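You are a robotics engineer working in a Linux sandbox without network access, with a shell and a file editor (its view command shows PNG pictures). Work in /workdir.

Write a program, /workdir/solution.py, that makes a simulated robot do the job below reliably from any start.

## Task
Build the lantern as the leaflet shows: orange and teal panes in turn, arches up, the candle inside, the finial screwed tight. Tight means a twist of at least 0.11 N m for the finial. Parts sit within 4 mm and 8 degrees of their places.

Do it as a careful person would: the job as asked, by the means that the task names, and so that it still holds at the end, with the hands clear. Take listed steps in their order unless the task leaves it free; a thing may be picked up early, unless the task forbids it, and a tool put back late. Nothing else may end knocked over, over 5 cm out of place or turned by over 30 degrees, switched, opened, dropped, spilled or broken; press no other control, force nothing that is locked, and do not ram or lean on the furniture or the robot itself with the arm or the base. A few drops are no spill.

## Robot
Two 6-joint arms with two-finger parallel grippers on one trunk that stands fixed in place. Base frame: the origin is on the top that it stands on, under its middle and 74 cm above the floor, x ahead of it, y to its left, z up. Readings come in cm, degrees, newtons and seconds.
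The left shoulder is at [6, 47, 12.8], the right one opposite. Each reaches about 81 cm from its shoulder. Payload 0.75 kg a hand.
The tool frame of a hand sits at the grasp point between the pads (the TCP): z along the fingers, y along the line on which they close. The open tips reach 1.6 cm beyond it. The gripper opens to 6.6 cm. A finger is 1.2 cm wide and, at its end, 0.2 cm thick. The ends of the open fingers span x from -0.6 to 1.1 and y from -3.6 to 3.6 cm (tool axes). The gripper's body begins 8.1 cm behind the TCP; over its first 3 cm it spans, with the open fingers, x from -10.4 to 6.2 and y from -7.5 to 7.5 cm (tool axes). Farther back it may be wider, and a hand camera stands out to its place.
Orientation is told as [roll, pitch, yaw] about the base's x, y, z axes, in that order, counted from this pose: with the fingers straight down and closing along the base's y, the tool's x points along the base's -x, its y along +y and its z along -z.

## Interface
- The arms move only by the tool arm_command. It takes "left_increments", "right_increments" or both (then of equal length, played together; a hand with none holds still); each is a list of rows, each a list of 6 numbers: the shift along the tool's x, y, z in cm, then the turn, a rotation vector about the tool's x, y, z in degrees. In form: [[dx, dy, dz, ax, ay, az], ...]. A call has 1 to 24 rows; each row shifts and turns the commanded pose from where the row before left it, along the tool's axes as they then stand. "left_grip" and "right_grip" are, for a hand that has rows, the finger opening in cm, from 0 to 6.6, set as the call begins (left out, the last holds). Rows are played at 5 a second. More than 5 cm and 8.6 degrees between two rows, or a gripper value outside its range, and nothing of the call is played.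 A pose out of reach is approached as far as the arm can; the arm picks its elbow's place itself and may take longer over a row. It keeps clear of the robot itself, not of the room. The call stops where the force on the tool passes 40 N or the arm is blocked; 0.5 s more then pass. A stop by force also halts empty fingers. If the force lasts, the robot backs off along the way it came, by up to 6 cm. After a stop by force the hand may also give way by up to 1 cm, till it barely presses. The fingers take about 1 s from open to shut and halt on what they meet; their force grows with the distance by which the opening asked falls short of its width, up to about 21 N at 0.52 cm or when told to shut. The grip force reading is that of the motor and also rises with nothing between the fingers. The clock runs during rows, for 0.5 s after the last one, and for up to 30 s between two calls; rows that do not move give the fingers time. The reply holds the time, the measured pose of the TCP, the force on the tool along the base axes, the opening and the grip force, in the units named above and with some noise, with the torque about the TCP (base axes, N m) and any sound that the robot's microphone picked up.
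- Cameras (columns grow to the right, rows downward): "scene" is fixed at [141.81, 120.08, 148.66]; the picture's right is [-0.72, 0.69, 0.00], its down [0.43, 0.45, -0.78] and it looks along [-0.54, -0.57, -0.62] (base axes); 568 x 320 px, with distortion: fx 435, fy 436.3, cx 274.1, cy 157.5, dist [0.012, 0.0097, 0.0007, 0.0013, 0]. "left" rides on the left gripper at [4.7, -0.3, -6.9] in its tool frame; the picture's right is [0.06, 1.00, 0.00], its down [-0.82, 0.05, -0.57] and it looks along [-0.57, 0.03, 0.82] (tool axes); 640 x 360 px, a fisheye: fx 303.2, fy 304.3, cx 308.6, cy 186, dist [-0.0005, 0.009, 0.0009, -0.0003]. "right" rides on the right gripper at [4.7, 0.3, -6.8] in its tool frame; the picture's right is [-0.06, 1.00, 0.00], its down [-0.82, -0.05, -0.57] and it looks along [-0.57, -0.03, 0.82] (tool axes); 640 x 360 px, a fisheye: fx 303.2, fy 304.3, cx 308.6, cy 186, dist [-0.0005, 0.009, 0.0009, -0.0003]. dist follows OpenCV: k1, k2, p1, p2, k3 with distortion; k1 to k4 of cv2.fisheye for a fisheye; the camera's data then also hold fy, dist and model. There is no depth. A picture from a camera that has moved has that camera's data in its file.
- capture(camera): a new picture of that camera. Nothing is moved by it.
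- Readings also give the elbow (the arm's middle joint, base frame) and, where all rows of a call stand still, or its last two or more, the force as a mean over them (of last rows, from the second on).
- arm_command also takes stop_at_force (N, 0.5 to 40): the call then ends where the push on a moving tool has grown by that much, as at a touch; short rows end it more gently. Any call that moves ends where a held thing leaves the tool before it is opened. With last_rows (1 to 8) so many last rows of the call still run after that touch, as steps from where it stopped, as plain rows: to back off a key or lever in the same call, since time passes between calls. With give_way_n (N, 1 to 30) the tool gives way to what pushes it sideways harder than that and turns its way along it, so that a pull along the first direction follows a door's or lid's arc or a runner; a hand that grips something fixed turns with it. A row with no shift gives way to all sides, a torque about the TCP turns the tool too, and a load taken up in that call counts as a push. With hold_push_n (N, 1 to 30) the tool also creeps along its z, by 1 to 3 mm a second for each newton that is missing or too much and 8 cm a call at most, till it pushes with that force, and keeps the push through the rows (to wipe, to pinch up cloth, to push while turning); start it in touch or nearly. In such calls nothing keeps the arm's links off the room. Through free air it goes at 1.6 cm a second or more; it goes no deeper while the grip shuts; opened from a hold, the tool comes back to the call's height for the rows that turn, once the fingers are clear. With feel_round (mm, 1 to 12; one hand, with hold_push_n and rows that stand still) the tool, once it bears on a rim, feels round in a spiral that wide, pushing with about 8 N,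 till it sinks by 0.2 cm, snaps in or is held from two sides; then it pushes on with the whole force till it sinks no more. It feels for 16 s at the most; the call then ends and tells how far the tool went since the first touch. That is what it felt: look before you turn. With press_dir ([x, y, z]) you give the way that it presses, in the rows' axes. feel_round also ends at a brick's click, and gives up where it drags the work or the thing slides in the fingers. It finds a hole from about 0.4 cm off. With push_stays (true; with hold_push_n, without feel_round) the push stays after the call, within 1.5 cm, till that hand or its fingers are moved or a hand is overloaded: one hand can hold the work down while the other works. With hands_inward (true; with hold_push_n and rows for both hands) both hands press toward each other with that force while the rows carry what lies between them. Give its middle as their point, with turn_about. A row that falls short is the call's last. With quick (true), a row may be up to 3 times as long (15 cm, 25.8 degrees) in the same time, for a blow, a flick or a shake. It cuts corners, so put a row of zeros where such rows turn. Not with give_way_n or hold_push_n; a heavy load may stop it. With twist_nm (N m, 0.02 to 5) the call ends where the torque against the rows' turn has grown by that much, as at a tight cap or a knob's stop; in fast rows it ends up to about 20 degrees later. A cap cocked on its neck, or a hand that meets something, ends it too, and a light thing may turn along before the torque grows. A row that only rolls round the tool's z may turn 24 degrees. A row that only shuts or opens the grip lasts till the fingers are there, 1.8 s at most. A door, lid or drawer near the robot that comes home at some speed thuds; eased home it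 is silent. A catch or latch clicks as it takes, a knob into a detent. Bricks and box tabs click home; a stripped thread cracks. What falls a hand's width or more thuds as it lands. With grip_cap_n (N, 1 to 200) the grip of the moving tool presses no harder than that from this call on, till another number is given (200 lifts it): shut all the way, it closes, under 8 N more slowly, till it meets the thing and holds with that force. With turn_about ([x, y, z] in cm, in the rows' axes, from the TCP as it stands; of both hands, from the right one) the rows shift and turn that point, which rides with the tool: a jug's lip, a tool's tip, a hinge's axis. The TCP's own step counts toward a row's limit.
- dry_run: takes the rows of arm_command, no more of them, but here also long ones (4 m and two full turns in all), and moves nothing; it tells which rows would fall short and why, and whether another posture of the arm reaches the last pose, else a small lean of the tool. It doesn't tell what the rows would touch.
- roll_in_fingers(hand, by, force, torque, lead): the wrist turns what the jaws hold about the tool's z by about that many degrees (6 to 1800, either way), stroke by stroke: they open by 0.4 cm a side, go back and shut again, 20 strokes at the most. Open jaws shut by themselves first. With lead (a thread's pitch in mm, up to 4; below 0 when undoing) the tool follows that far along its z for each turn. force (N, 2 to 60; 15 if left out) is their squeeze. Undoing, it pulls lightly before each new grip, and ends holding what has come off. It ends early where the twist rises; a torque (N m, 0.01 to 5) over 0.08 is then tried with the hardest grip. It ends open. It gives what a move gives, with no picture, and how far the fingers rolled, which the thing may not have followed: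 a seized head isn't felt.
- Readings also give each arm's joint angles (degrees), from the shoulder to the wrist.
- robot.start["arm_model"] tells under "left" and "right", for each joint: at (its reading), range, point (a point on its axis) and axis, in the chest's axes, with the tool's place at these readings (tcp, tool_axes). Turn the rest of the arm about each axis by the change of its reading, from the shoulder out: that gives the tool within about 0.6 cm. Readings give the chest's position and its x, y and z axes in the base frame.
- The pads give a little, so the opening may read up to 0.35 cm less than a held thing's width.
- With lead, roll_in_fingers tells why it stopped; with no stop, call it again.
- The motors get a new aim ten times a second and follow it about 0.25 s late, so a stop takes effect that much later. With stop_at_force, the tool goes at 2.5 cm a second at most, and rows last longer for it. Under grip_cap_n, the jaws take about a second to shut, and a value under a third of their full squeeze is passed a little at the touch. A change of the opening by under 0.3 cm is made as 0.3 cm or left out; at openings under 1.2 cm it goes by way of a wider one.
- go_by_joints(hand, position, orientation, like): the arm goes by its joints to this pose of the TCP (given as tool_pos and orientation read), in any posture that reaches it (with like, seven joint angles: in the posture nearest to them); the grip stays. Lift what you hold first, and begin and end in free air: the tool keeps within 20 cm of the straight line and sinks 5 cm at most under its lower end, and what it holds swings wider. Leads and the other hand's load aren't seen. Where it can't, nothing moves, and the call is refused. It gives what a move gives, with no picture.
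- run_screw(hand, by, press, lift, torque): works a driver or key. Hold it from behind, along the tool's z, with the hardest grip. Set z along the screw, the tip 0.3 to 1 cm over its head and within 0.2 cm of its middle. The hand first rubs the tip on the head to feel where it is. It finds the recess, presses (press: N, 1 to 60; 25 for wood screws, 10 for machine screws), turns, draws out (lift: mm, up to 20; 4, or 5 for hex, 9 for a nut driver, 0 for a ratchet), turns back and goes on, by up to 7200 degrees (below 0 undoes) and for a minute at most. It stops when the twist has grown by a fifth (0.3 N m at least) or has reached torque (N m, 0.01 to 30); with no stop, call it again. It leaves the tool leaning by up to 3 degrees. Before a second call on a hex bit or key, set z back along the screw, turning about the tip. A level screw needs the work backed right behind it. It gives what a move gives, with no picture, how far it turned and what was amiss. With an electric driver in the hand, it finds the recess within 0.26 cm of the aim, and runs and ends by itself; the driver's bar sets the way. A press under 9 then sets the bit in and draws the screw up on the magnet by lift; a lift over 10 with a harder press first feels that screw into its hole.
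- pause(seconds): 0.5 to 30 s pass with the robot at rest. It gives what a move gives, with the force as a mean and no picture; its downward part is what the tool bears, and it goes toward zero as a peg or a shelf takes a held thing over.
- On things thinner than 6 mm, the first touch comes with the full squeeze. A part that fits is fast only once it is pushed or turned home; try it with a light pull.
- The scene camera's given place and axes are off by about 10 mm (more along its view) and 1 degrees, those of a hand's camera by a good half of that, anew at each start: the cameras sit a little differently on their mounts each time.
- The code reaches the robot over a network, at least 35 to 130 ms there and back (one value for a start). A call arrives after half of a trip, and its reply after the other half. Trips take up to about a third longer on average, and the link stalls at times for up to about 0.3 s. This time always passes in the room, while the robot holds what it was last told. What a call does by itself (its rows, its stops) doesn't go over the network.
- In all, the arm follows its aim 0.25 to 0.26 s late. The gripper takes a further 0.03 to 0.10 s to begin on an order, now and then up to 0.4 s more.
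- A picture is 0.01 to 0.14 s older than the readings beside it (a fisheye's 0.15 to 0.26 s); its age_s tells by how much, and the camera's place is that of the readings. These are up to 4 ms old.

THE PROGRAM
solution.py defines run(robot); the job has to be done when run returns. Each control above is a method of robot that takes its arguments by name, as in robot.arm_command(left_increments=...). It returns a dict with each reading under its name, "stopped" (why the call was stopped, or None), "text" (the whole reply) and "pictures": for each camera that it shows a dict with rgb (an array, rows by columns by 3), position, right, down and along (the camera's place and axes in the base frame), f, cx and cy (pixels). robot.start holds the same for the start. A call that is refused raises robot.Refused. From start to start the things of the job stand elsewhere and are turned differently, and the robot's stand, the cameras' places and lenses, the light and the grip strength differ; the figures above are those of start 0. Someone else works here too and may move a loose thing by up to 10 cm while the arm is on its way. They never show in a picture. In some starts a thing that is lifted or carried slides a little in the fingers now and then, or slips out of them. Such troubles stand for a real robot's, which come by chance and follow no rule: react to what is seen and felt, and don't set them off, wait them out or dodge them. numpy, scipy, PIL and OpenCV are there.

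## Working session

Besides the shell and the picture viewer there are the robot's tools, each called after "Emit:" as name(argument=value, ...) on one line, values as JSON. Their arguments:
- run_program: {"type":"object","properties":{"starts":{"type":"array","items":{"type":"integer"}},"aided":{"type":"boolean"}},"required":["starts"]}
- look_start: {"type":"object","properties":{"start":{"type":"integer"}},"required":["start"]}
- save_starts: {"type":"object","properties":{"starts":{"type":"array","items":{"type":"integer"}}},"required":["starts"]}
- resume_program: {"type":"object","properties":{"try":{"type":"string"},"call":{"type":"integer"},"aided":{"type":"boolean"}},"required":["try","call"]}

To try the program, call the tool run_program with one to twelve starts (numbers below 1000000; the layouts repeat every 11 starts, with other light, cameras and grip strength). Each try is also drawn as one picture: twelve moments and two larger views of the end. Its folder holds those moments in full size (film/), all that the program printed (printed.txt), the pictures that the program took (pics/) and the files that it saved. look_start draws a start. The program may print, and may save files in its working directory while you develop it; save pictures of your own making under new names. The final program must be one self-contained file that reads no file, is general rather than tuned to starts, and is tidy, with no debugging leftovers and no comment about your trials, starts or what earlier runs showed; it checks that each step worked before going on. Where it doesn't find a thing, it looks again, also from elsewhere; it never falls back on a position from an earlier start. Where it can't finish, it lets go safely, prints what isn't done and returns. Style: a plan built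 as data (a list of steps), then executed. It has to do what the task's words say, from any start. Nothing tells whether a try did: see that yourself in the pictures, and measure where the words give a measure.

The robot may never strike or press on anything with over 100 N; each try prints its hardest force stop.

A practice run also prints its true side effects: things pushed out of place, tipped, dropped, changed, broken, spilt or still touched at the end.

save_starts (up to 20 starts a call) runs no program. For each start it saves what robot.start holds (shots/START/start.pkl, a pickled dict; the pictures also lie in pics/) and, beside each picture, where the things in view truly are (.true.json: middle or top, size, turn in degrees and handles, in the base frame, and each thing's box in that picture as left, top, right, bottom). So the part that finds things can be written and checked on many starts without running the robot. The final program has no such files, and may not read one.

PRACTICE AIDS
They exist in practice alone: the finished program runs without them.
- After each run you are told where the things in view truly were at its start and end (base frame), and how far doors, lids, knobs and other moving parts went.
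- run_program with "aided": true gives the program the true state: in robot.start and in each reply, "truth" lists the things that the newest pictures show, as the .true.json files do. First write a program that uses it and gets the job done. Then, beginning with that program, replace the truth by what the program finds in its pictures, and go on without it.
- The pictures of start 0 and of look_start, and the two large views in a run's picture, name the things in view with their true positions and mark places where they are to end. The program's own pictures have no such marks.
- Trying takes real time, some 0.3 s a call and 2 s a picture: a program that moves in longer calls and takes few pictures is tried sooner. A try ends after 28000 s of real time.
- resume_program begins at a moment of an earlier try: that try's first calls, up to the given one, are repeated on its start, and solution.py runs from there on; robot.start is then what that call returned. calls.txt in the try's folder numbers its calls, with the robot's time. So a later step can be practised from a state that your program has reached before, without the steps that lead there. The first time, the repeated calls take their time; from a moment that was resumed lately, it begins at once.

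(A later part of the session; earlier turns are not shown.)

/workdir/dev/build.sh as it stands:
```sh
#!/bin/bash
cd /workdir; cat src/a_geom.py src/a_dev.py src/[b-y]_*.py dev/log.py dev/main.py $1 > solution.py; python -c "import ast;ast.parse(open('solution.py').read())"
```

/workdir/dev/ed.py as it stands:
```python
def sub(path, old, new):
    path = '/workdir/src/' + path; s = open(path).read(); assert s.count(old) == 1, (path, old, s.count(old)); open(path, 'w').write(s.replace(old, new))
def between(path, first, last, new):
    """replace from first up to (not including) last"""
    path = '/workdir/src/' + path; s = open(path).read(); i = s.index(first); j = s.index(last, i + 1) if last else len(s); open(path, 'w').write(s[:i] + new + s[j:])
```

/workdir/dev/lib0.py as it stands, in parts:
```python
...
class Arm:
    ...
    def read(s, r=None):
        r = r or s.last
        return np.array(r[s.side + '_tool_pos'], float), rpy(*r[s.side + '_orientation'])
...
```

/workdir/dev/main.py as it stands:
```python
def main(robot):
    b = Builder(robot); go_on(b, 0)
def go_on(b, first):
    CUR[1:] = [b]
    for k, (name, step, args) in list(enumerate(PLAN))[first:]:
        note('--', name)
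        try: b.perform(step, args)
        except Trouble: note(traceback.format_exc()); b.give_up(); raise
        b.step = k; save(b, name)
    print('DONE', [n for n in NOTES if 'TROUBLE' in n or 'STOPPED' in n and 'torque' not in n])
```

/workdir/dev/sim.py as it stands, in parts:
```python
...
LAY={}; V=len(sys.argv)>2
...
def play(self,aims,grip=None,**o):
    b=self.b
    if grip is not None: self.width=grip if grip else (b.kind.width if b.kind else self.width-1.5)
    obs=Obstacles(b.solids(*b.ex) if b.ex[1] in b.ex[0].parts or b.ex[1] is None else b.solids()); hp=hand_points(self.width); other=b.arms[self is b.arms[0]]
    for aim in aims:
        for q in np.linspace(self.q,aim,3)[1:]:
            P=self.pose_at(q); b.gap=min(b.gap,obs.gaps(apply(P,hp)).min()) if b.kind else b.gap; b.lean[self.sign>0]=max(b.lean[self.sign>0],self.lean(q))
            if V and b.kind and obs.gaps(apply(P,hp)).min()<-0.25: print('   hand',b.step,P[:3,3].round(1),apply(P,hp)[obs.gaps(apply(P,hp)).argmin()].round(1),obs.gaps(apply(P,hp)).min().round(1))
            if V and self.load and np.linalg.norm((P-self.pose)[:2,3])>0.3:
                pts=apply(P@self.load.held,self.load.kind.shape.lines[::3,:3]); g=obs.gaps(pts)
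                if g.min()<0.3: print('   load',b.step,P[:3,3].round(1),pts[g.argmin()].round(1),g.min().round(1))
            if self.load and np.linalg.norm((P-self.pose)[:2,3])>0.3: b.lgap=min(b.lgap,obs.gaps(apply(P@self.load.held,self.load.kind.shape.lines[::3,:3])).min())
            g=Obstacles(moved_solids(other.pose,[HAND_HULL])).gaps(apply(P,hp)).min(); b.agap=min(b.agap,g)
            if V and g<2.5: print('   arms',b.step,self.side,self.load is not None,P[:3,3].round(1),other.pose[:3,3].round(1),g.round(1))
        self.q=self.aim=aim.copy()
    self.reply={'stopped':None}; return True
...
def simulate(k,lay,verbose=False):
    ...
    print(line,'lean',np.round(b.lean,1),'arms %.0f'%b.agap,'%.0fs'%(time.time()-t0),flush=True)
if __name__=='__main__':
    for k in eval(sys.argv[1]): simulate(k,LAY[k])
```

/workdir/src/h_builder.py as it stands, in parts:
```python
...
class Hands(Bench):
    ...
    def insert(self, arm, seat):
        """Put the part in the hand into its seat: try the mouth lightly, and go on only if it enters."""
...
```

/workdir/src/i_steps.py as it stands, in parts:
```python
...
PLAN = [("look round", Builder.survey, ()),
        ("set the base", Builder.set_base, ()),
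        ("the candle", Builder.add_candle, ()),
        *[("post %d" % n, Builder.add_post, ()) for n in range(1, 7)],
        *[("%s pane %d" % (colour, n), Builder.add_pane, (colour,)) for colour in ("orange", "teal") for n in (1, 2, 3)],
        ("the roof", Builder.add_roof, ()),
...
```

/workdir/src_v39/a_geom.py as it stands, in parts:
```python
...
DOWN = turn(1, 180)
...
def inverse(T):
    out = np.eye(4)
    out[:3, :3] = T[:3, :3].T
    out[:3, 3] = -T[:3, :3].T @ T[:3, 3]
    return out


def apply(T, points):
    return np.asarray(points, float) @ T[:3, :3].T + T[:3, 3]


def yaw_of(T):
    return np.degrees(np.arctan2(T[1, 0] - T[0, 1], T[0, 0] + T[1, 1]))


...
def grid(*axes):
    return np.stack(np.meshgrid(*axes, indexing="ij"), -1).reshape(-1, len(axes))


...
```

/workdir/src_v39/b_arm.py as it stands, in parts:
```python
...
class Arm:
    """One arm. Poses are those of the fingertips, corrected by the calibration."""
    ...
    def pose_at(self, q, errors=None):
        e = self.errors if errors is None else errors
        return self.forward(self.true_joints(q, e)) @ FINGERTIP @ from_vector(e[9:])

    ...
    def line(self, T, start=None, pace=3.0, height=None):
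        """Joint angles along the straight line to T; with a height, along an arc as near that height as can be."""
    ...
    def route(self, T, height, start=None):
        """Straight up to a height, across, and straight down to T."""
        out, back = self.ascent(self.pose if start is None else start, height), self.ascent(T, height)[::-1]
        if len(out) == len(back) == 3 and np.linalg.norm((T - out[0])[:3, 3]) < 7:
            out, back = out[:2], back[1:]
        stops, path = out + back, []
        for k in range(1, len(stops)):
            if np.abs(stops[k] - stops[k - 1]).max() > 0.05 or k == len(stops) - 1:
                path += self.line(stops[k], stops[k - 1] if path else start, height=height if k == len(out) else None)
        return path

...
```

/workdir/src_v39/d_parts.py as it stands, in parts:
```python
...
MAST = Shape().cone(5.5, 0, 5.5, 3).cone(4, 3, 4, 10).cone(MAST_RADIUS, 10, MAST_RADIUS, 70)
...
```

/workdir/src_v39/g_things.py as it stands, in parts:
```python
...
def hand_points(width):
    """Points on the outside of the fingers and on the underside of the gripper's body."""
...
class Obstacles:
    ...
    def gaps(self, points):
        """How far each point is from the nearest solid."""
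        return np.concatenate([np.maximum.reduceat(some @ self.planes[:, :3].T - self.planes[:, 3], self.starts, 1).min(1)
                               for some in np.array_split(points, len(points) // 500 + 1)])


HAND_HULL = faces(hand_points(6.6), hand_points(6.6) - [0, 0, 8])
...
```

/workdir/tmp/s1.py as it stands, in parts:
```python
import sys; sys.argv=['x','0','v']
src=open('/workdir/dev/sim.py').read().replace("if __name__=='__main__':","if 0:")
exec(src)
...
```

```bash
cd /workdir && cat tmp/s1.txt tmp/s2.txt | grep -E '^   (hand|load post|load the)|^[0-9]' | cut -c1-90; grep -h 'load orange' tmp/s1.txt | head -5
```

```text
0 survey lean 9.5 room[10, 13.5] base[17.2  0.7 -0. ] c:0/p0<1.9> p:2/p5<1.4> p:1/p-5<1.8>
   load the candle [16.7  1.6  3.2] [18.1  2.9  0.6] 0.0
   load post 1 [20.4  7.3 11.2] [20.3  7.5  2.6] -0.0
   load post 1 [20.4  7.3 11.2] [20.3  7.5  2.6] -0.0
   load post 1 [20.4  7.3 11.2] [20.3  7.5  2.6] -0.0
   hand post 4 [10.3 -1.4 25.7] [ 1.8 -0.5 35.2] -0.4
   hand post 4 [10.3 -0.  25.4] [ 1.8  0.9 34.9] -0.3
1 survey lean 9.5 room[10, 13.5] base[16.8  1.8 -0. ] c:0/p0!l0.0<1.8> p:3/p5!l-0.0<1.9> p
2 survey lean 9.5 room[23.0, 13.5] base[17.4  1.  14.9] c:0/p0<1.7> p:2/p5<1.9> p:0/p-5<1.
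   load post 5 [11.6  1.8 11.4] [11.2  1.3  2.9] 0.3
   load post 5 [11.6  1.8 11.4] [11.2  1.3  2.9] 0.3
3 survey lean 9.5 room[13.5, 23.0] base[17.1 -1.5 -0. ] c:0/p0<1.7> p:2/p5<1.8> p:0/p-5<1.
   load post 2 [14.4 -7.4 11.2] [14.8 -7.9  2.7] 0.1
   load post 2 [14.4 -7.4 11.2] [14.8 -7.9  2.7] 0.1
   load post 2 [14.4 -7.4 11.2] [14.8 -7.9  2.7] 0.1
4 survey lean 9.5 room[13.5, 23.0] base[16.9 -1.6  0. ] c:0/p0<2.0> p:2/p5<1.8> p:1/p-5!h0
   load post 6 [13.1  3.8 11.1] [13.6  3.2  2.6] 0.0
   load post 6 [13.1  3.8 11.1] [13.6  3.2  2.6] 0.0
   load post 6 [13.1  3.8 11.1] [13.6  3.2  2.6] 0.0
5 survey lean 9.5 room[13.5, 23.0] base[17.2 -1.5 11.9] c:0/p0<2.0> p:2/p5<1.8> p:1/p-5!h0
6 survey lean 9.5 room[10, 13.5] base[17.1 -0.6 23.9] c:1/p5<1.8> p:1/p0<1.2> p:0/p0<1.6> 
7 survey lean 9.5 room[13.5, 10] base[16.8  1.8  0. ] c:2/p5<1.7> p:3/p-5<1.6> p:1/p-5<1.3
   load post 3 [11.3  4.2 11.4] [11.5  4.4  2.9] 0.3
   load post 3 [11.3  4.2 11.4] [11.5  4.4  2.9] 0.3
   load post 3 [11.3  4.2 11.4] [11.5  4.4  2.9] 0.3
8 survey lean 9.5 room[10, 13.5] base[17.2  1.5 -0. ] c:0/p0<1.8> p:3/p5<1.9> p:0/p-5<1.5>
9 survey lean 9.5 room[10, 13.5] base[17.1  1.3  0. ] c:0/p0<2.0> p:2/p5<1.8> p:2/p0<1.6> 
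10 survey lean 9.5 room[10, 13.5] base[ 17.5   1.5 -24. ] c:0/p0<2.0> p:2/p-5<1.3> p:1/p-5
   load orange pane 1 [13.1  4.5 20.9] [11.3  2.7 13.7] 0.1
   load orange pane 1 [13.1  4.5 20.9] [11.3  2.7 13.7] 0.1
   load orange pane 3 [22.5  2.  20.8] [23.3 -0.6 13.6] 0.0
   load orange pane 3 [22.5  2.  20.8] [23.3 -0.6 13.6] 0.0
   load orange pane 1 [17.3  7.3 20.9] [19.8  7.  13.7] 0.1
```

```bash
cd /workdir && cat > tmp/t2.py <<'E'
import sys; sys.argv=['x','[]']
src=open('/workdir/dev/sim.py').read().replace("if __name__=='__main__'","if 0")
exec(src)
old=Arm.play
def play2(self,aims,grip=None,**o):
    b=self.b
    if getattr(b,'step','')=='post 4':
        obs=Obstacles(MAST.solids); g=[obs.gaps(apply(self.pose_at(a),hand_points(self.width))).min() for a in aims]
        if min(g)<0.5:
            print('load',self.load is not None)
            for a,x in zip(aims,g):
                P=self.pose_at(a); print(P[:3,3].round(1),round(yaw_of(P@DOWN)),round(x,1),round(Obstacles([HAND_HULL]).gaps(apply(inverse(P),grid([0.],[0.],np.arange(10,50,2)))).min(),1),a.round())
    return old(self,aims,grip,**o)
Arm.play=play2
PLAN[:]=PLAN[:7]
simulate(1,LAY[1])
E
python tmp/t2.py | cut -c1-120
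```

```text
load True
[ 23.  -24.2  10.7] 49 19.9 25.6 [ 53. -10. 122.  -0.  68.   4.]
[ 22.9 -24.2  13.2] 49 19.9 25.6 [ 53. -12. 119.  -0.  72.   4.]
[ 22.9 -24.3  16.7] 50 20.9 25.6 [ 53. -14. 113.  -0.  79.   4.]
[ 22.8 -24.3  20.6] 50 21.4 25.6 [ 53. -15. 107.  -0.  87.   4.]
[ 22.8 -24.4  24.1] 50 22.3 25.6 [ 53. -15. 100.  -0.  94.   4.]
[ 22.9 -24.3  26.3] 50 22.8 25.6 [ 53. -14.  95.  -0.  98.   4.]
[ 22.9 -24.3  27. ] 50 23.0 25.6 [ 53. -13.  93.  -0. 100.   4.]
[ 22.8 -23.5  26.8] 50 22.6 25.0 [ 54. -12.  92.  -0. 100.   5.]
[ 22.4 -21.7  26.8] 50 20.9 23.5 [ 57. -10.  90.  -0. 100.   7.]
[ 21.4 -19.   26.8] 51 18.6 21.0 [ 61.  -6.  86.  -0. 100.  10.]
[ 19.9 -15.6  26.7] 52 15.3 17.7 [ 66.  -1.  81.  -0. 101.  14.]
[ 17.7 -12.2  26.7] 54 11.6 13.9 [ 71.   3.  75.  -0. 102.  18.]
[15.1 -9.2 26.7] 55 7.8 10.0 [ 76.   8.  69.  -0. 103.  22.]
[12.7 -6.9 26.7] 56 4.6 6.8 [ 80.  12.  64.  -0. 105.  25.]
[11.  -5.5 26.7] 56 2.4 4.6 [ 83.  14.  60.  -0. 106.  27.]
[10.4 -5.1 26.7] 56 1.6 3.8 [ 84.  15.  59.  -0. 106.  27.]
[10.4 -4.  26.4] 56 1.0 3.2 [ 84.  18.  56.  -0. 107.  28.]
[10.3 -1.4 25.7] 56 -0.4 1.7 [ 85.  24.  47.  -0. 109.  28.]
[10.2  1.2 24.9] 56 0.4 2.5 [ 85.  32.  35.  -0. 113.  28.]
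[10.2  2.2 24.6] 56 1.3 3.0 [ 85.  37.  27.  -0. 116.  29.]
[10.2  2.1 24.4] 56 1.0 2.7 [ 85.  34.  34.  -0. 112.  29.]
[10.2  2.1 21.9] 56 1.0 2.7 [ 85.  30.  44.  -0. 105.  29.]
[10.2  2.1 18.9] 56 1.0 2.7 [85. 29. 53. -0. 98. 29.]
[10.2  2.1 16.4] 56 1.0 2.7 [85. 28. 59. -0. 93. 29.]
[10.2  2.1 15.5] 56 1.0 2.7 [85. 28. 61. -0. 91. 29.]
[10.2  2.1 15.5] 56 1.0 2.7 [85. 28. 61. -0. 91. 29.]
1 survey lean 9.5 room[10, 13.5] base[16.8  1.8 -0. ] c:0/p0!l0.0<1.8> p:3/p5!l-0.0<1.9> p:1/p-5<1.4> p:0/p5<1.5> p:0/p0
```

```bash
cd /workdir && python - <<'E'
import sys; sys.path.insert(0,'/workdir/dev')
from ed import *
sub('b_arm.py','''        for k in range(1, len(stops)):
            if np.abs(stops[k] - stops[k - 1]).max() > 0.05 or k == len(stops) - 1:
                path += self.line(stops[k], stops[k - 1] if path else start, height=height if k == len(out) else None)
''','''        for A, B in zip(stops, stops[1:]):
            if np.abs(B - A).max() > 0.05 or B is stops[-1]:
                vertical = np.abs(B - A)[:2].max() < 0.01
                path += self.line(B, A if path else start, height=None if vertical else height)
''')
E
sed -i 's/if V and self.load and np.linalg.norm((P-self.pose)\[:2,3\])>0.3:/if V and self.load and np.linalg.norm((P-self.pose)[:2,3])>0.3 and len(aims)>6:/; s/if self.load and np.linalg.norm((P-self.pose)\[:2,3\])>0.3: b.lgap/if self.load and np.linalg.norm((P-self.pose)[:2,3])>0.3 and len(aims)>6: b.lgap/' dev/sim.py
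(timeout 560 python dev/sim.py "[0,1,2,3,4,5]" v > tmp/s1.txt 2>&1 & timeout 560 python dev/sim.py "[6,7,8,9,10]" v > tmp/s2.txt 2>&1; wait); cat tmp/s1.txt tmp/s2.txt | sed -E 's/ [cpotrf]\*?:[0-9]+\/p-?[0-9]+<[0-9.]+>//g' | cut -c1-220
```

```text
0 survey lean 9.5 room[10, 13.5] base[17.2  0.7 -0. ] lean [10.2 13.8] arms 3 31s
1 survey lean 9.5 room[10, 13.5] base[16.8  1.8 -0. ] lean [ 9.7 13.8] arms 3 32s
2 survey lean 9.5 room[23.0, 13.5] base[17.4  1.  14.9] lean [21.9 13.8] arms 3 36s
3 survey lean 9.5 room[13.5, 23.0] base[17.1 -1.5 -0. ] lean [13.1 18.1] arms 4 40s
4 survey lean 9.5 room[13.5, 23.0] base[16.9 -1.6  0. ] p:1/p-5!h0.2<1.7> o:7/p-10!h0.1<2.5> lean [13.  19.8] arms 3 39s
5 survey lean 9.5 room[13.5, 23.0] base[17.2 -1.5 11.9] p:1/p-5!h0.2<1.7> lean [13.8 20. ] arms 3 14s
   load teal pane 2 [20.  -5.7 20.7] [22.6 -3.5 13.5] -0.1
6 survey lean 9.5 room[10, 13.5] base[17.1 -0.6 23.9] o:8/p-5!h0.1<2.5> t:11/p15!l-0.1<2.1> f*:0/p0!h0.1<1.5> lean [ 9.5 13.8] arms 4 39s
7 survey lean 9.5 room[13.5, 10] base[16.8  1.8  0. ] lean [13.   9.5] arms 3 38s
8 survey lean 9.5 room[10, 13.5] base[17.2  1.5 -0. ] lean [ 9.8 13.8] arms 3 36s
9 survey lean 9.5 room[10, 13.5] base[17.1  1.3  0. ] o:14/p-15!h-0.1<2.4> lean [10.2 13.8] arms 3 33s
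10 survey lean 9.5 room[10, 13.5] base[ 17.5   1.5 -24. ] o:12/p10!h0.0<2.5> lean [10.1 13.8] arms 3 33s
```

```bash
cd /workdir && dev/build.sh
```

```text
(no output)
```

Emit:
run_program(starts=[253,254,255,256,259,260], aided=true)

```text
start 253: the program ran to its end; ended at 1249 s after 727 calls; force stops 0; side effects: none; picture: runs/040_start253/film.png
truly, at the start (base frame, cm): lantern base middle [18.3, -3.8, 1.3], turned 104.0 degrees; lantern post middle [28.2, -33.6, 7.1], turned 161.0 degrees; orange pane middle [28.2, 15.8, 5.9], turned -173.0 degrees; lantern post middle [29.9, -28.8, 7.1], turned 161.0 degrees; orange pane middle [27.8, 19.4, 5.9], turned -173.0 degrees; lantern post middle [31.5, -24.1, 7.1], turned 161.0 degrees; orange pane middle [27.3, 23.0, 5.9], turned -173.0 degrees; lantern post middle [23.5, -31.9, 7.1], turned 161.0 degrees; teal pane middle [26.9, 26.5, 5.9], turned -173.0 degrees; lantern post middle [25.2, -27.2, 7.1], turned 161.0 degrees; teal pane middle [26.5, 30.1, 5.9], turned -173.0 degrees; lantern post middle [26.8, -22.5, 7.1], turned 161.0 degrees; teal pane middle [26.0, 33.7, 5.9], turned -173.0 degrees; battery candle middle [11.3, -20.9, 3.9], turned 87.0 degrees; lantern roof middle [5.7, 22.6, 4.1], turned 88.0 degrees; finial middle [16.6, -33.1, 1.9], turned 88.0 degrees
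truly, at the end (base frame, cm): lantern base middle [17.6, 1.0, 1.3], turned 105.0 degrees; lantern post middle [13.0, -3.5, 7.3], turned -135.0 degrees; orange pane middle [19.2, 6.3, 8.0], turned 165.0 degrees; lantern post middle [16.0, 7.3, 7.3], turned 105.0 degrees; orange pane middle [21.4, -3.0, 8.0], turned -136.0 degrees; lantern post middle [19.2, -5.3, 7.3], turned 165.0 degrees; lantern post middle [23.8, -0.7, 7.3], turned -135.0 degrees; teal pane middle [16.1, -4.4, 8.0], turned -16.0 degrees; lantern post middle [22.2, 5.5, 7.3], turned 165.0 degrees; teal pane middle [23.0, 2.3, 8.0], turned 103.0 degrees; lantern roof middle [17.6, 1.1, 16.7], turned 101.0 degrees; finial middle [17.6, 1.1, 21.8], turned -101.0 degrees; post block middle [27.5, -28.1, 1.2], turned 71.0 degrees; pane rack middle [27.1, 24.7, 1.1], turned 97.0 degrees
DONE []

start 254: the program ran to its end; ended at 1323 s after 737 calls; force stops 0; side effects: none; picture: runs/040_start254/film.png
truly, at the start (base frame, cm): lantern base middle [17.4, -2.2, 1.3], turned 56.0 degrees; lantern post middle [26.9, -30.1, 7.1], turned 169.0 degrees; orange pane middle [32.2, 17.7, 5.9], turned -160.0 degrees; lantern post middle [27.8, -25.2, 7.1], turned 169.0 degrees; orange pane middle [31.0, 21.1, 5.9], turned -160.0 degrees; lantern post middle [28.8, -20.3, 7.1], turned 169.0 degrees; orange pane middle [29.7, 24.5, 5.9], turned -160.0 degrees; lantern post middle [22.0, -29.1, 7.1], turned 169.0 degrees; teal pane middle [28.5, 27.9, 5.9], turned -160.0 degrees; lantern post middle [22.9, -24.2, 7.1], turned 169.0 degrees; teal pane middle [27.2, 31.2, 5.9], turned -160.0 degrees; lantern post middle [23.9, -19.3, 7.1], turned 169.0 degrees; teal pane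 middle [26.0, 34.6, 5.9], turned -160.0 degrees; battery candle middle [12.6, -24.4, 3.9], turned 126.0 degrees; lantern roof middle [2.8, 20.0, 4.1], turned 93.0 degrees; finial middle [3.3, -29.1, 1.9], turned 62.0 degrees
truly, at the end (base frame, cm): lantern base middle [17.6, 1.3, 1.3], turned 57.0 degrees; lantern post middle [20.6, -4.4, 7.3], turned 177.0 degrees; orange pane middle [18.0, 6.9, 8.0], turned 177.0 degrees; lantern post middle [24.0, 1.0, 7.3], turned -124.0 degrees; lantern post middle [21.1, 6.7, 7.3], turned 56.0 degrees; orange pane middle [22.2, -1.7, 8.0], turned 56.0 degrees; lantern post middle [14.1, -4.0, 7.3], turned -123.0 degrees; teal pane middle [17.3, -4.2, 8.0], turned 176.0 degrees; lantern post middle [14.8, 7.0, 7.3], turned 117.0 degrees; teal pane middle [22.6, 3.8, 8.0], turned 117.0 degrees; lantern roof middle [17.7, 1.3, 16.7], turned 111.0 degrees; finial middle [17.7, 1.3, 21.8], turned 179.0 degrees; pane rack middle [29.1, 26.2, 1.1], turned 110.0 degrees; post block middle [25.4, -24.7, 1.2], turned 79.0 degrees
['708-- straighten the roof'] tep(self, *arguments)
  File "solution.py", line 1730, in straighten_roof
    error = self.roof_error()
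  File "solution.py", line 1703, in roof_error
    raise Trouble("the roof is not seen on the posts")
<run_path>.Trouble: the roof is not seen on the posts

start 255: the program ran to its end; ended at 1467 s after 790 calls; force stops 0; side effects: none; picture: runs/040_start255/film.png
truly, at the start (base frame, cm): lantern base middle [14.7, -7.2, 1.3], turned 86.0 degrees; lantern post middle [26.0, -33.0, 7.1], turned 151.0 degrees; orange pane middle [24.3, 11.5, 5.9], turned 158.0 degrees; lantern post middle [28.4, -28.7, 7.1], turned 151.0 degrees; orange pane middle [25.7, 14.8, 5.9], turned 158.0 degrees; lantern post middle [30.9, -24.3, 7.1], turned 151.0 degrees; orange pane middle [27.0, 18.1, 5.9], turned 158.0 degrees; lantern post middle [21.6, -30.6, 7.1], turned 151.0 degrees; teal pane middle [28.4, 21.5, 5.9], turned 158.0 degrees; lantern post middle [24.1, -26.2, 7.1], turned 151.0 degrees; teal pane middle [29.7, 24.8, 5.9], turned 158.0 degrees; lantern post middle [26.5, -21.9, 7.1], turned 151.0 degrees; teal pane middle [31.0, 28.2, 5.9], turned 158.0 degrees; lantern roof middle [2.3, 24.1, 4.1], turned 77.0 degrees; post block middle [26.2, -27.4, 1.2], turned 61.0 degrees; pane rack middle [27.7, 19.8, 1.1], turned 68.0 degrees
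truly, at the end (base frame, cm): lantern base middle [16.8, 1.1, 1.3], turned 105.0 degrees; lantern post middle [12.2, -3.5, 7.3], turned -135.0 degrees; orange pane middle [18.3, 6.7, 8.0], turned 166.0 degrees; lantern post middle [15.1, 7.4, 7.3], turned 105.0 degrees; orange pane middle [20.8, -2.8, 8.0], turned 46.0 degrees; lantern post middle [18.5, -5.2, 7.3], turned 165.0 degrees; teal pane middle [12.9, 5.1, 8.0], turned 47.0 degrees; lantern post middle [23.1, -0.6, 7.3], turned -135.0 degrees; teal pane middle [15.4, -4.4, 8.0], turned -14.0 degrees; lantern post middle [21.5, 5.8, 7.3], turned 165.0 degrees; teal pane middle [22.3, 2.7, 8.0], turned 104.0 degrees; lantern roof middle [19.0, 3.3, 17.1], turned 50.0 degrees; finial middle [19.4, 3.6, 22.2], turned -116.0 degrees; post block middle [26.2, -27.5, 1.2], turned 61.0 degrees; pane rack middle [27.7, 19.8, 1.1], turned 68.0 degrees
['572-- the finial'] ~~~~~~~~^^^^^^^^^^^^^^
  File "solution.py", line 1498, in track_down
    raise Trouble("the %s is not seen in its place, nor where it can be taken from" % load.kind.name)
<run_path>.Trouble: the finial is not seen in its place, nor where it can be taken from

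start 256: the program ran to its end; ended at 1375 s after 719 calls; force stops 0; side effects: none; picture: runs/040_start256/film.png
truly, at the start (base frame, cm): lantern base middle [15.0, 4.0, 1.3], turned -89.0 degrees; lantern post middle [3.9, 28.4, 7.1], turned 17.0 degrees; orange pane middle [4.3, -9.8, 5.9], turned -14.0 degrees; lantern post middle [5.4, 23.6, 7.1], turned 17.0 degrees; orange pane middle [3.4, -13.3, 5.9], turned -14.0 degrees; lantern post middle [6.8, 18.9, 7.1], turned 17.0 degrees; orange pane middle [2.6, -16.8, 5.9], turned -14.0 degrees; lantern post middle [8.7, 29.9, 7.1], turned 17.0 degrees; teal pane middle [1.7, -20.2, 5.9], turned -14.0 degrees; lantern post middle [10.2, 25.1, 7.1], turned 17.0 degrees; teal pane middle [0.8, -23.7, 5.9], turned -14.0 degrees; lantern post middle [11.6, 20.3, 7.1], turned 17.0 degrees; teal pane middle [-0.1, -27.2, 5.9], turned -14.0 degrees; battery candle middle [26.6, 23.1, 3.9], turned -78.0 degrees; lantern roof middle [30.1, -23.0, 4.1], turned -69.0 degrees; finial middle [33.1, 26.0, 1.9], turned -107.0 degrees
truly, at the end (base frame, cm): lantern base middle [16.5, -1.3, 1.3], turned -102.0 degrees; lantern post middle [11.7, 3.0, 7.3], turned 17.0 degrees; orange pane middle [20.3, 2.7, 8.0], turned -43.0 degrees; lantern post middle [10.3, -3.3, 7.3], turned 77.0 degrees; orange pane middle [11.1, 0.0, 8.0], turned -103.0 degrees; lantern post middle [15.1, -7.6, 7.3], turned -103.0 degrees; orange pane middle [18.2, -6.6, 8.0], turned -162.0 degrees; lantern post middle [17.9, 5.0, 7.3], turned 77.0 degrees; teal pane middle [14.9, 4.0, 8.0], turned 17.0 degrees; lantern post middle [22.7, 0.6, 7.3], turned 17.0 degrees; teal pane middle [12.7, -5.4, 8.0], turned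 137.0 degrees; lantern post middle [21.3, -5.7, 7.3], turned -43.0 degrees; teal pane middle [21.9, -2.6, 8.0], turned 78.0 degrees; lantern roof middle [16.6, -1.3, 16.7], turned -43.0 degrees; finial middle [16.6, -1.3, 21.8], turned 11.0 degrees; post block middle [7.8, 24.4, 1.2], turned -73.0 degrees
DONE ['682  TROUBLE the roof is not seen on the posts', '688  TROUBLE the roof is not seen on the posts']

start 259: the program ran to its end; ended at 532 s after 274 calls; force stops 0; side effects: none; picture: runs/040_start259/film.png
truly, at the start (base frame, cm): lantern base middle [15.9, -3.9, 1.3], turned 75.0 degrees; lantern post middle [23.1, -33.6, 7.1], turned 164.0 degrees; orange pane middle [19.7, 10.2, 5.9], turned 179.0 degrees; lantern post middle [24.5, -28.8, 7.1], turned 164.0 degrees; orange pane middle [19.8, 13.8, 5.9], turned 179.0 degrees; lantern post middle [25.9, -24.0, 7.1], turned 164.0 degrees; orange pane middle [19.8, 17.4, 5.9], turned 179.0 degrees; lantern post middle [18.3, -32.3, 7.1], turned 164.0 degrees; teal pane middle [19.9, 21.0, 5.9], turned 179.0 degrees; lantern post middle [19.7, -27.5, 7.1], turned 164.0 degrees; teal pane middle [19.9, 24.6, 5.9], turned 179.0 degrees; lantern post middle [21.0, -22.7, 7.1], turned 164.0 degrees; teal pane middle [20.0, 28.2, 5.9], turned 179.0 degrees; battery candle middle [11.1, -25.3, 3.9], turned 58.0 degrees; lantern roof middle [5.4, 21.7, 4.1], turned 93.0 degrees; finial middle [1.5, -27.3, 1.9], turned 85.0 degrees
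truly, at the end (base frame, cm): lantern base middle [17.2, -0.5, 1.3], turned 101.0 degrees; lantern post middle [23.1, -33.6, 7.1], turned 164.0 degrees; orange pane middle [19.7, 10.2, 5.9], turned 179.0 degrees; lantern post middle [24.5, -28.8, 7.1], turned 164.0 degrees; orange pane middle [19.8, 13.8, 5.9], turned 179.0 degrees; lantern post middle [25.9, -24.0, 7.1], turned 164.0 degrees; orange pane middle [19.8, 17.4, 5.9], turned 179.0 degrees; lantern post middle [18.3, -32.3, 7.1], turned 164.0 degrees; teal pane middle [19.9, 21.0, 5.9], turned 179.0 degrees; lantern post middle [19.7, -27.5, 7.1], turned 164.0 degrees; teal pane middle [19.9, 24.6, 5.9], turned 179.0 degrees; lantern post middle [21.0, -22.7, 7.1], turned 164.0 degrees; teal pane middle [20.0, 28.2, 5.9], turned 179.0 degrees; battery candle middle [17.6, -2.6, 4.3], turned 18.0 degrees; lantern roof middle [5.4, 21.7, 4.1], turned 93.0 degrees; finial middle [1.5, -27.3, 1.9], turned 85.0 degrees
['106-- the candle'] ~~~~~~~~^^^^^^^^^^^^^^
  File "solution.py", line 1498, in track_down
    raise Trouble("the %s is not seen in its place, nor where it can be taken from" % load.kind.name)
<run_path>.Trouble: the candle is not seen in its place, nor where it can be taken from

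start 260: the program ran to its end; ended at 1282 s after 698 calls; force stops 0; side effects: none; picture: runs/040_start260/film.png
truly, at the start (base frame, cm): lantern base middle [18.4, 3.3, 1.3], turned 116.0 degrees; lantern post middle [24.1, -27.8, 7.1], turned 151.0 degrees; orange pane middle [27.8, 20.4, 5.9], turned 166.0 degrees; lantern post middle [26.5, -23.4, 7.1], turned 151.0 degrees; orange pane middle [28.6, 23.9, 5.9], turned 166.0 degrees; lantern post middle [28.9, -19.0, 7.1], turned 151.0 degrees; orange pane middle [29.5, 27.4, 5.9], turned 166.0 degrees; lantern post middle [19.7, -25.4, 7.1], turned 151.0 degrees; teal pane middle [30.3, 30.9, 5.9], turned 166.0 degrees; lantern post middle [22.1, -21.0, 7.1], turned 151.0 degrees; teal pane middle [31.2, 34.4, 5.9], turned 166.0 degrees; lantern post middle [24.5, -16.6, 7.1], turned 151.0 degrees; teal pane middle [32.0, 37.9, 5.9], turned 166.0 degrees; battery candle middle [-2.1, -8.1, 3.9], turned 99.0 degrees; lantern roof middle [5.9, 26.2, 4.1], turned 92.0 degrees; finial middle [3.1, -15.4, 1.9], turned 108.0 degrees
truly, at the end (base frame, cm): lantern base middle [17.3, 1.8, 1.3], turned 112.0 degrees; lantern post middle [19.7, -4.2, 7.3], turned 172.0 degrees; orange pane middle [22.5, 3.8, 8.0], turned 111.0 degrees; lantern post middle [23.7, 0.9, 7.3], turned -128.0 degrees; lantern post middle [21.3, 6.9, 7.3], turned 52.0 degrees; orange pane middle [16.4, -3.7, 8.0], turned -8.0 degrees; lantern post middle [13.3, -3.3, 7.3], turned -128.0 degrees; teal pane middle [18.1, 7.4, 8.0], turned 172.0 degrees; lantern post middle [14.9, 7.8, 7.3], turned 112.0 degrees; teal pane middle [21.6, -1.7, 8.0], turned 52.0 degrees; lantern roof middle [17.2, 1.9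, 16.7], turned 111.0 degrees; finial middle [17.2, 1.9, 21.8], turned -128.0 degrees; pane rack middle [29.9, 29.1, 1.1], turned 76.0 degrees; post block middle [24.2, -22.3, 1.2], turned 61.0 degrees
DONE []
```

```bash
cd /workdir
for s in 253 254 256 260; do echo == $s; awk '/-- straighten/{p=1} p' runs/040_start$s/notes.txt | grep -E 'anchor|roof |top|shifted' | cut -c1-100 | head -14; done; echo; awk '/-- the finial/{p=1} p' runs/040_start255/notes.txt | cut -c1-130 | head -64
```

```text
== 253
719  anchor 0.76 394 [-0.36 -0.16  0.1  -0.17 -0.55  2.87]
723  anchor 0.88 486 [-0.07 -0.01  0.01 -0.81 -0.6   2.44]
723  roof 0.56 385 [ 0.07  0.01 -0.08  0.1   0.59 -2.71]
== state 723 straighten the roof t=1230
== 254
711  anchor 0.8 422 [-0.05  0.01 -0.14  0.39 -0.88  6.04]
715  anchor 0.85 441 [ 0.03  0.04 -0.04 -1.28 -0.01  6.  ]
715  roof 0.39 274 [ 0.16  0.04  0.02  0.73 -0.1  -7.34]
715  TROUBLE the roof is not seen on the posts
718  anchor 0.81 419 [-0.08  0.06 -0.07  0.29 -0.82  6.02]
721  anchor 0.86 443 [ 0.03  0.02 -0.05 -1.37  0.11  5.9 ]
721  roof 0.44 303 [ 0.11  0.    0.02  0.23  0.43 -6.37]
721  TROUBLE the roof is not seen on the posts
724  anchor 0.79 408 [-0.09  0.04 -0.09  0.37 -0.92  5.97]
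727  anchor 0.87 451 [ 0.02 -0.02 -0.05 -1.33  0.06  5.92]
727  roof 0.39 269 [ 0.17  0.08  0.02  0.96 -0.12 -7.78]
727  TROUBLE the roof is not seen on the posts
730  anchor 0.78 406 [-0.05  0.05 -0.1   0.37 -0.92  6.06]
733  anchor 0.86 446 [-0.02  0.04 -0.09 -1.3   0.07  5.94]
== 256
679  anchor 0.71 386 [-0.31 -0.2  -0.15  0.19  0.    5.46]
682  anchor 0.82 433 [-0.1   0.06 -0.28 -1.15 -1.17  5.98]
682  roof 0.43 296 [ 0.02 -0.04  0.    0.55  0.33 -5.35]
682  TROUBLE the roof is not seen on the posts
685  anchor 0.71 382 [-0.2  -0.18 -0.09  0.46 -0.25  5.73]
688  anchor 0.78 410 [-0.15  0.03 -0.28 -1.18 -1.16  5.94]
688  roof 0.45 311 [ 0.19 -0.5   0.17  0.98  0.23 -6.18]
688  TROUBLE the roof is not seen on the posts
691  anchor 0.74 400 [-0.26 -0.19 -0.14  0.22 -0.13  5.65]
694  anchor 0.8 422 [-0.11  0.05 -0.31 -1.09 -1.17  5.97]
694  roof 0.52 356 [ 0.01 -0.05 -0.01  0.71  0.52 -5.44]
698  top 0.74 258 [ 0.01 -0.   -0.03 -0.26  0.21  5.28]
703  shifted [-0.01  0.02  0.08]
711  anchor 0.73 396 [-0.14 -0.04  0.09  0.26  0.07  5.82]
== 260
666  anchor 0.8 399 [ 0.02 -0.    0.07  1.03  0.37  5.84]
670  anchor 0.75 383 [ 0.01  0.25  0.01 -0.43 -0.62  6.08]
670  roof 0.5 328 [ 0.05 -0.04 -0.03 -0.86  0.66 -5.21]
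674  top 0.79 278 [-0.03  0.1  -0.03  0.32  0.43  5.08]
682  shifted [ 0.03 -0.05 -0.21]
690  anchor 0.74 380 [0.14 0.07 0.22 0.45 0.5  6.01]
694  anchor 0.76 385 [0.12 0.16 0.31 0.01 0.06 6.3 ]
694  roof 0.65 431 [-0.06  0.06 -0.19 -0.01 -0.01 -0.99]
== state 694 straighten the roof t=1263

572-- the finial
572  grasp 0.4 5 105
575  sight finial 0.84 87 [ 0.25 -0.24  0.1   0.19 -0.44  0.  ]
580  width 2.58 [ 0.14 -0.01  0.03  0.05  0.27  0.24]
583  sink 0.7 [ 0.06 -0.1   0.55 -0.45 -0.11 -0.1 ] 
584  STOPPED stopped in row 4 (right hand): the force on the tool changed by as much as was asked; the commanded pose now lies on 
587  grasp 0.6 0 90
590  sight finial 0.87 85 [-0.01  0.05  0.02  0.26 -0.13 -0.  ]
595  width 2.57 [-0.03 -0.08 -0.01  0.11 -0.12 -0.05]
598  watch 1.48 [22. 16. 21.] 44
601  sight base 0.84 106 [ 0.26  0.05 -0.15 -0.21 -0.47  0.16]
602  anchor 0.75 540 [-0.41 -0.48  0.47 -0.25  1.07 -0.02]
602  held 0.69 114 [ 0.07 -0.07  0.03  0.17  0.07 -0.94] near 0.69
602  hover [ 0.17 -0.02  1.5   1.45  0.11 -0.97]
605  settled [-0.04  0.02  1.13  0.    0.04  0.12]
606  sink 0.5 [ 0.   -0.02  0.78 -0.14 -0.18  0.09] 
607  sink 0.5 [-0.01 -0.01  0.74 -0.59 -0.44  0.03] 
608  sight base 0.83 99 [-0.07 -0.04  0.07 -0.06  0.22 -0.11]
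609  anchor 0.73 515 [-0.41 -0.51  0.45 -0.36  1.14  0.12]
609  held 0.79 133 [-0.   -0.01  0.03  0.16 -0.94 -0.14] near 0.79
609  on stud [ 0.01  0.02  0.71  0.13 -0.32  0.01]
621  stroke 0 2.48
633  stroke 1 2.62
644  stroke 2 2.52
654  stroke 3 2.47
664  stroke 4 2.6
676  stroke 5 2.47
686  stroke 6 2.47
687  STOPPED stopped in row 20 (right hand): the torque grew by the amount asked; the commanded pose is now the measured one
687  rises [0.05 0.05 0.02 0.04 0.07 0.09] -91.3 0.0 stopped in row 20 (right hand): the torque grew by the amount asked; the comm
688    -91.1 0.03
689    -90.6 0.07
690    -90.2 0.07
691    -89.3 0.1
692    -89.0 0.08
693    -88.6 0.2
694    -87.8 0.23
695    -87.1 0.2
696    -86.5 0.21
697    -85.9 0.23
698    -85.3 0.24
699    -84.7 0.2
700    -83.9 0.23
701    -83.2 0.25
702  STOPPED stopped in row 16 (right hand): the held thing left the tool; the commanded pose is now the measured one
702  rises [0.05 0.05 0.02 0.04 0.07 0.09] -28.8 -0.05 stopped in row 16 (right hand): the held thing left the tool; the commanded
703    -28.5 0.07
704    -28.0 -0.02
705    -27.1 0.06
706    -26.7 0.0
707    -25.8 0.05
708    -24.9 0.04
721  sight base 0.3 54 [1.66 0.03 0.53 0.29 0.53 4.49]
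730  anchor 0.67 254 [ 0.39 -0.02  0.56  0.35  0.06  0.58]
730  anchor 0.37 168 [-0.05 -0.35 -0.26 -0.15  0.12 -0.09]
730  anchor 0.51 175 [-0.09 -0.29  0.18  0.02  0.21  0.43]
730  check 0.0 0 [ 0.   0.  -1.5  0.   0.   0. ]
739  anchor 0.76 135 [ 0.02 -0.24  0.02  0.02 -0.05 -0.84]
739  anchor 0.57 319 [ 0.18 -0.03 -0.11 -0.29  0.3  -0.16]
739  anchor 0.7 139 [ 0.14  0.2  -0.06 -0.17 -0.53 -0.67]
739  check 0.0 0 [ 0.   0.  -1.5  0.   0.   0. ]
739  TROUBLE the finial has left the hand and is not in its place
749  find finial [(0.37, [25.6, -3.6]), (0.44, [24.8, -36.8]), (0.12, [26.8, 1.6]), (0.1, [16.0, -8.4]), (0.0, [21.2, -12.4])]
749  locate finial 0.44 None
```

```bash
cd /workdir && awk '/-- the candle/{p=1} p' runs/040_start259/notes.txt | cut -c1-130 | head -70
```

```text
106-- the candle
106  grasp 0.4 0 135
110  sight candle 0.6 61 [ 0.12 -0.13 -0.11  0.07 -0.31  0.  ]
117  width 3.38 [-0.06 -0.05 -0.03  0.23 -0.04  0.19]
119  watch 2.15 [ 6. 12. 13.] 38
121  sight base 0.68 120 [-0.03  0.02 -0.06  0.15 -0.02 -0.07]
122  anchor 0.83 330 [ 0.31 -0.26  0.3   0.    0.09  0.64]
122  held 0.36 61 [-0.24  0.   -0.2  -0.47  3.64  0.  ] near 0.31
123  sight base 0.68 119 [ 0.04  0.01  0.1  -0.06 -0.16  0.03]
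124  anchor 0.83 330 [ 0.27 -0.29  0.22  0.02  0.25  0.62]
124  held 0.36 59 [-0.17  0.03 -0.    0.48  1.61 -0.12] near 0.36
135  find base []
135  locate base 0.0 [17.57 -0.4 ]
147  find base [(0.88, [17.6, -0.8])]
147  locate base 0.88 [17.72 -0.59]
150  watch 2.15 [ 6. 12. 13.] 38
152  sight base 0.62 110 [-0.04  0.22 -0.01  0.04 -0.09 -0.21]
153  anchor 0.82 329 [ 0.2  -0.32  0.23 -0.18  0.27  0.56]
153  held 0.43 71 [-0.17  0.04  0.02  0.38  1.33 -0.14] near 0.43
155  sight base 0.66 105 [ 0.02  0.05  0.05 -0.13 -0.19 -0.03]
156  anchor 0.83 311 [ 0.16 -0.4   0.22 -0.1   0.45  0.57]
156  held 0.35 64 [-0.17 -0.   -1.82 -0.15  2.58  0.03] near 0.34
167  find base []
167  locate base 0.0 [17.52 -0.4 ]
179  find base [(0.87, [17.6, -0.8])]
179  locate base 0.87 [17.72 -0.63]
182  watch 2.14 [ 6. 11. 13.] 38
184  sight base 0.66 114 [-0.    0.26  0.02  0.07 -0.2  -0.22]
185  anchor 0.83 332 [ 0.22 -0.26  0.15 -0.06  0.3   0.5 ]
185  held 0.44 73 [ 0.    0.01 -0.02  0.19 -0.52 -0.17] near 0.44
187  sight base 0.65 101 [ 0.01  0.03 -0.   -0.17 -0.08  0.04]
188  anchor 0.83 312 [ 0.2  -0.31  0.2   0.01  0.34  0.56]
188  held 0.41 74 [-0.16 -0.04 -1.58 -0.4   3.88  0.5 ] near 0.33
188  hover [ 0.59 -0.11  1.14 -2.44 -3.03  0.22]
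193  settled [ 0.08 -0.03  1.59 -0.17 -0.21  0.24]
194  sink 0.87 [-0.06  0.16  1.22  0.38  0.19 -0.04] 
195  sink 0.87 [-0.02  0.12  0.78  0.39  0.2   0.09] 
196  sight base 0.66 103 [-0.03 -0.02 -0.03  0.13  0.02  0.05]
197  anchor 0.83 302 [ 0.2  -0.3   0.32 -0.06  0.37  0.56]
197  held 0.38 69 [-0.1  -0.    0.09  0.02  0.37  0.08] near 0.38
197  left [-0.04  0.15  0.82  0.41  0.07  0.03]
198  sink 0.0 [-0.05  0.08  0.5   0.37  0.17  0.05] 
199  sink 0.0 [-0.11  0.18 -0.06  0.38  0.18  0.27] 
200  sight base 0.59 95 [ 0.03  0.01 -0.   -0.17  0.1   0.08]
201  anchor 0.82 287 [ 0.16 -0.34  0.34 -0.03  0.32  0.43]
201  held 0.37 63 [-0.11  0.    1.3  -0.22  1.26 -0.08] near 0.24
201  left [-0.1   0.15 -0.06  0.49  0.35  0.19]
205  sight base 0.83 200 [-0.01  0.    0.04  0.32  0.18 -0.13]
206  anchor 0.83 295 [ 0.17 -0.32  0.34 -0.26  0.16  0.58]
206  check 0.25 38 [-0.04 -0.03 -1.51  0.44 -0.32  0.  ]
214  anchor 0.8 119 [ 0.24 -0.26 -0.11 -0.08 -0.06  0.29]
214  anchor 0.78 239 [-0.   -0.47 -0.16 -0.54  0.62 -0.42]
214  anchor 0.83 197 [ 0.12 -0.37  0.06  0.06  0.08  0.1 ]
214  check 0.41 28 [ 0.02  0.01  1.31  0.1   0.19 -0.  ]
223  anchor 0.51 63 [ 0.41 -0.29 -0.43  0.09  0.04 -0.13]
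223  anchor 0.62 233 [ 0.31 -0.32 -0.11  0.16  0.06  0.17]
223  anchor 0.41 91 [ 0.61 -1.16  1.36 -0.1  -0.05 -0.71]
223  check 0.42 34 [ 0.03  0.03 -1.68  0.31 -0.14 -0.01]
223  TROUBLE the candle has left the hand and is not in its place
233  find candle [(0.2, [30.4, -26.0]), (0.25, [28.0, -36.8]), (0.3, [24.4, -6.4]), (0.24, [31.2, 1.2]), (0.21, [15.6, -9.6])]
233  locate candle 0.3 None
245  find candle [(0.33, [25.2, 22.2]), (0.09, [27.2, 7.8]), (0.31, [2.0, 39.4]), (0.31, [24.8, 26.6]), (0.3, [39.6, 38.6])]
245  locate candle 0.33 None
258  find candle [(0.19, [8.8, -3.2]), (0.19, [9.2, -6.0]), (0.22, [29.2, -28.8]), (0.15, [33.2, -2.4]), (0.4, [-0.4, -36.8])]
258  locate candle 0.4 None
271  find candle [(0.19, [2.8, 38.2]), (0.11, [25.6, 10.6]), (0.13, [10.4, 7.0]), (0.18, [26.4, 5.0]), (0.29, [14.4, 44.2])]
271  locate candle 0.29 None
271Traceback (most recent call last):
  File "solution.py", line 1752, in perform
    return step(self, *arguments)
```

```bash
cd /workdir && for f in runs/036* runs/039* runs/040*; do echo "$f $(grep -E '^[0-9]+(  rises|    -?[0-9])' $f/notes.txt | sed -E 's/^[0-9]+ +//; s/ stopped.*/ S/; s/rises/|/' | awk '{ if ($1=="|") printf "%s ", $0; else printf "%s:%s ", $1, $2}' | cut -c1-420)"; done
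```

```text
runs/036_start221 | [0.03 0.04 0.05 0.03 0.03 0.03] -74.6 0.15 None -73.9:0.17 -73.3:0.16 -72.7:0.13 -71.8:0.17 -71.2:0.17 -70.8:0.18 -69.7:0.15 -69.3:0.22 -68.4:0.13 -68.0:0.18 -67.2:0.16 -66.3:0.21 -66.0:0.21 -65.3:0.2 | [0.03 0.04 0.05 0.03 0.03 0.03] -32.6 0.0 S -32.5:0.05 -32.2:0.16 -31.9:0.13 -31.6:0.29 
runs/036_start224 | [ 0.1   0.02  0.05  0.05 -0.01  0.06] 95.4 -0.03 S 95.2:0.09 94.9:0.1 94.4:0.12 94.0:0.18 93.2:0.14 92.2:0.17 91.8:0.17 91.1:0.22 90.4:0.16 89.7:0.18 89.1:0.19 88.5:0.19 87.9:0.24 87.1:0.21 | [ 0.1   0.02  0.05  0.05 -0.01  0.06] 51.3 -0.02 S 51.2:0.09 51.0:0.09 50.5:0.14 50.3:0.2 50.1:0.32 
runs/036_start225 | [0.04 0.04 0.06 0.05 0.07 0.03] 87.6 -0.04 S 87.3:0.06 86.6:0.02 86.1:0.1 85.6:0.16 85.1:0.16 84.5:0.12 83.6:0.11 83.3:0.22 82.6:0.18 81.8:0.18 81.0:0.19 80.3:0.16 79.7:0.19 79.0:0.22 | [0.04 0.04 0.06 0.05 0.07 0.03] 65.2 0.01 S 65.0:0.01 64.3:0.01 63.7:0.09 63.1:0.11 62.8:0.05 62.2:0.19 61.9:0.1 61.5:0.34 
runs/036_start226 | [0.05 0.05 0.02 0.07 0.03 0.05] -51.0 0.02 S -51.0:0.05 -50.8:0.15 -50.6:0.21 -50.5:0.29 
runs/039_start240 | [0.01 0.03 0.01 0.02 0.05 0.04] -41.7 0.0 S -41.6:0.08 -41.4:0.14 -40.9:0.22 -40.4:0.26 
runs/039_start241 | [0.03 0.04 0.06 0.   0.01 0.05] -76.4 0.13 None -75.6:0.17 -75.1:0.2 -74.1:0.19 -73.5:0.19 -72.9:0.16 -72.4:0.17 -71.7:0.16 -70.8:0.17 -70.3:0.2 -69.6:0.21 -68.3:0.06 | [0.03 0.04 0.06 0.   0.01 0.05] -59.1 -0.03 S -59.0:0.08 -58.7:0.06 -58.0:0.15 -57.7:0.23 -57.4:0.17 -57.0:0.21 -55.8:0.26 
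runs/039_start245 | [0.07 0.04 0.06 0.02 0.03 0.08] 42.2 -0.02 S 42.1:0.03 41.7:0.05 41.1:0.15 40.8:0.12 40.2:0.26 
runs/039_start247 | [0.06 0.   0.03 0.07 0.   0.03] 73.2 0.14 None 72.7:0.13 72.0:0.15 71.1:0.13 70.7:0.11 69.8:0.2 69.1:0.15 68.4:0.19 67.9:0.12 67.2:0.19 66.7:0.1 65.9:0.17 65.2:0.15 64.5:0.19 63.8:0.16 | [0.06 0.   0.03 0.07 0.   0.03] 49.3 0.01 S 49.3:0.09 49.2:0.07 49.0:0.22 48.6:0.29 
runs/039_start249 | [-0.02  0.02  0.    0.03  0.07 -0.01] -86.7 -0.03 S -86.7:0.01 -86.4:0.03 -85.8:0.1 -85.4:0.12 -84.6:0.16 -83.8:0.19 -83.4:0.13 -82.5:0.2 -81.8:0.16 -81.2:0.13 -80.3:0.15 -79.7:0.21 -78.8:0.16 -78.2:0.09 | [-0.02  0.02  0.    0.03  0.07 -0.01] -53.8 -0.07 S -53.9:0.05 -53.6:0.08 -53.1:0.06 -52.5:0.15 -52.1:0.12 -51.8:0.28 
runs/039_start250 | [-0.01  0.06  0.05  0.    0.05  0.11] -60.9 0.01 S -60.7:0.04 -60.4:0.12 -60.2:0.27 
runs/040_start253 | [0.05 0.06 0.06 0.06 0.06 0.02] -99.2 -0.03 S -99.1:0.08 -98.9:0.12 -98.3:0.15 -97.4:0.1 -96.5:0.13 -96.0:0.13 -95.4:0.12 -94.7:0.12 -94.0:0.11 -93.0:0.13 -92.1:0.03 | [0.05 0.06 0.06 0.06 0.06 0.02] -71.6 -0.01 S -71.6:0.01 -71.4:0.19 -71.2:0.21 -71.0:0.22 -70.8:0.42 
runs/040_start254 | [0.05 0.04 0.09 0.05 0.06 0.05] -75.9 0.17 None -75.0:0.14 -74.2:0.16 -73.6:0.16 -72.9:0.15 -72.3:0.16 -71.7:0.13 -71.0:0.19 -70.5:0.12 -69.5:0.19 -69.0:0.16 -68.4:0.2 -67.8:0.17 -67.1:0.18 -66.1:0.22 | [0.05 0.04 0.09 0.05 0.06 0.05] -31.7 0.02 S -31.4:0.09 -30.8:0.06 -30.7:0.09 -30.1:0.2 -30.0:0.26 
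runs/040_start255 | [0.05 0.05 0.02 0.04 0.07 0.09] -91.3 0.0 S -91.1:0.03 -90.6:0.07 -90.2:0.07 -89.3:0.1 -89.0:0.08 -88.6:0.2 -87.8:0.23 -87.1:0.2 -86.5:0.21 -85.9:0.23 -85.3:0.24 -84.7:0.2 -83.9:0.23 -83.2:0.25 | [0.05 0.05 0.02 0.04 0.07 0.09] -28.8 -0.05 S -28.5:0.07 -28.0:-0.02 -27.1:0.06 -26.7:0.0 -25.8:0.05 -24.9:0.04 
runs/040_start256 | [ 0.05 -0.01  0.04  0.04 -0.03  0.05] 95.2 0.03 S 95.1:0.07 94.6:0.12 93.9:0.13 93.5:0.18 92.8:0.22 92.3:0.21 91.7:0.18 90.8:0.18 90.0:0.24 89.7:0.23 88.9:0.21 88.3:0.22 87.7:0.25 
runs/040_start259 
runs/040_start260 | [0.   0.02 0.07 0.04 0.02 0.05] -81.8 -0.04 S -81.6:0.07 -80.9:0.06 -80.4:0.1 -79.7:0.1 -79.3:0.14 -79.0:0.17 -78.2:0.15 -77.4:0.14 -76.9:0.19 -76.2:0.18 -75.5:0.16 -74.6:0.2 -74.4:0.19 -73.5:0.23 | [0.   0.02 0.07 0.04 0.02 0.05] -33.9 -0.01 S -34.0:0.1 -33.8:0.18 -33.7:0.24 -33.5:0.36 
```

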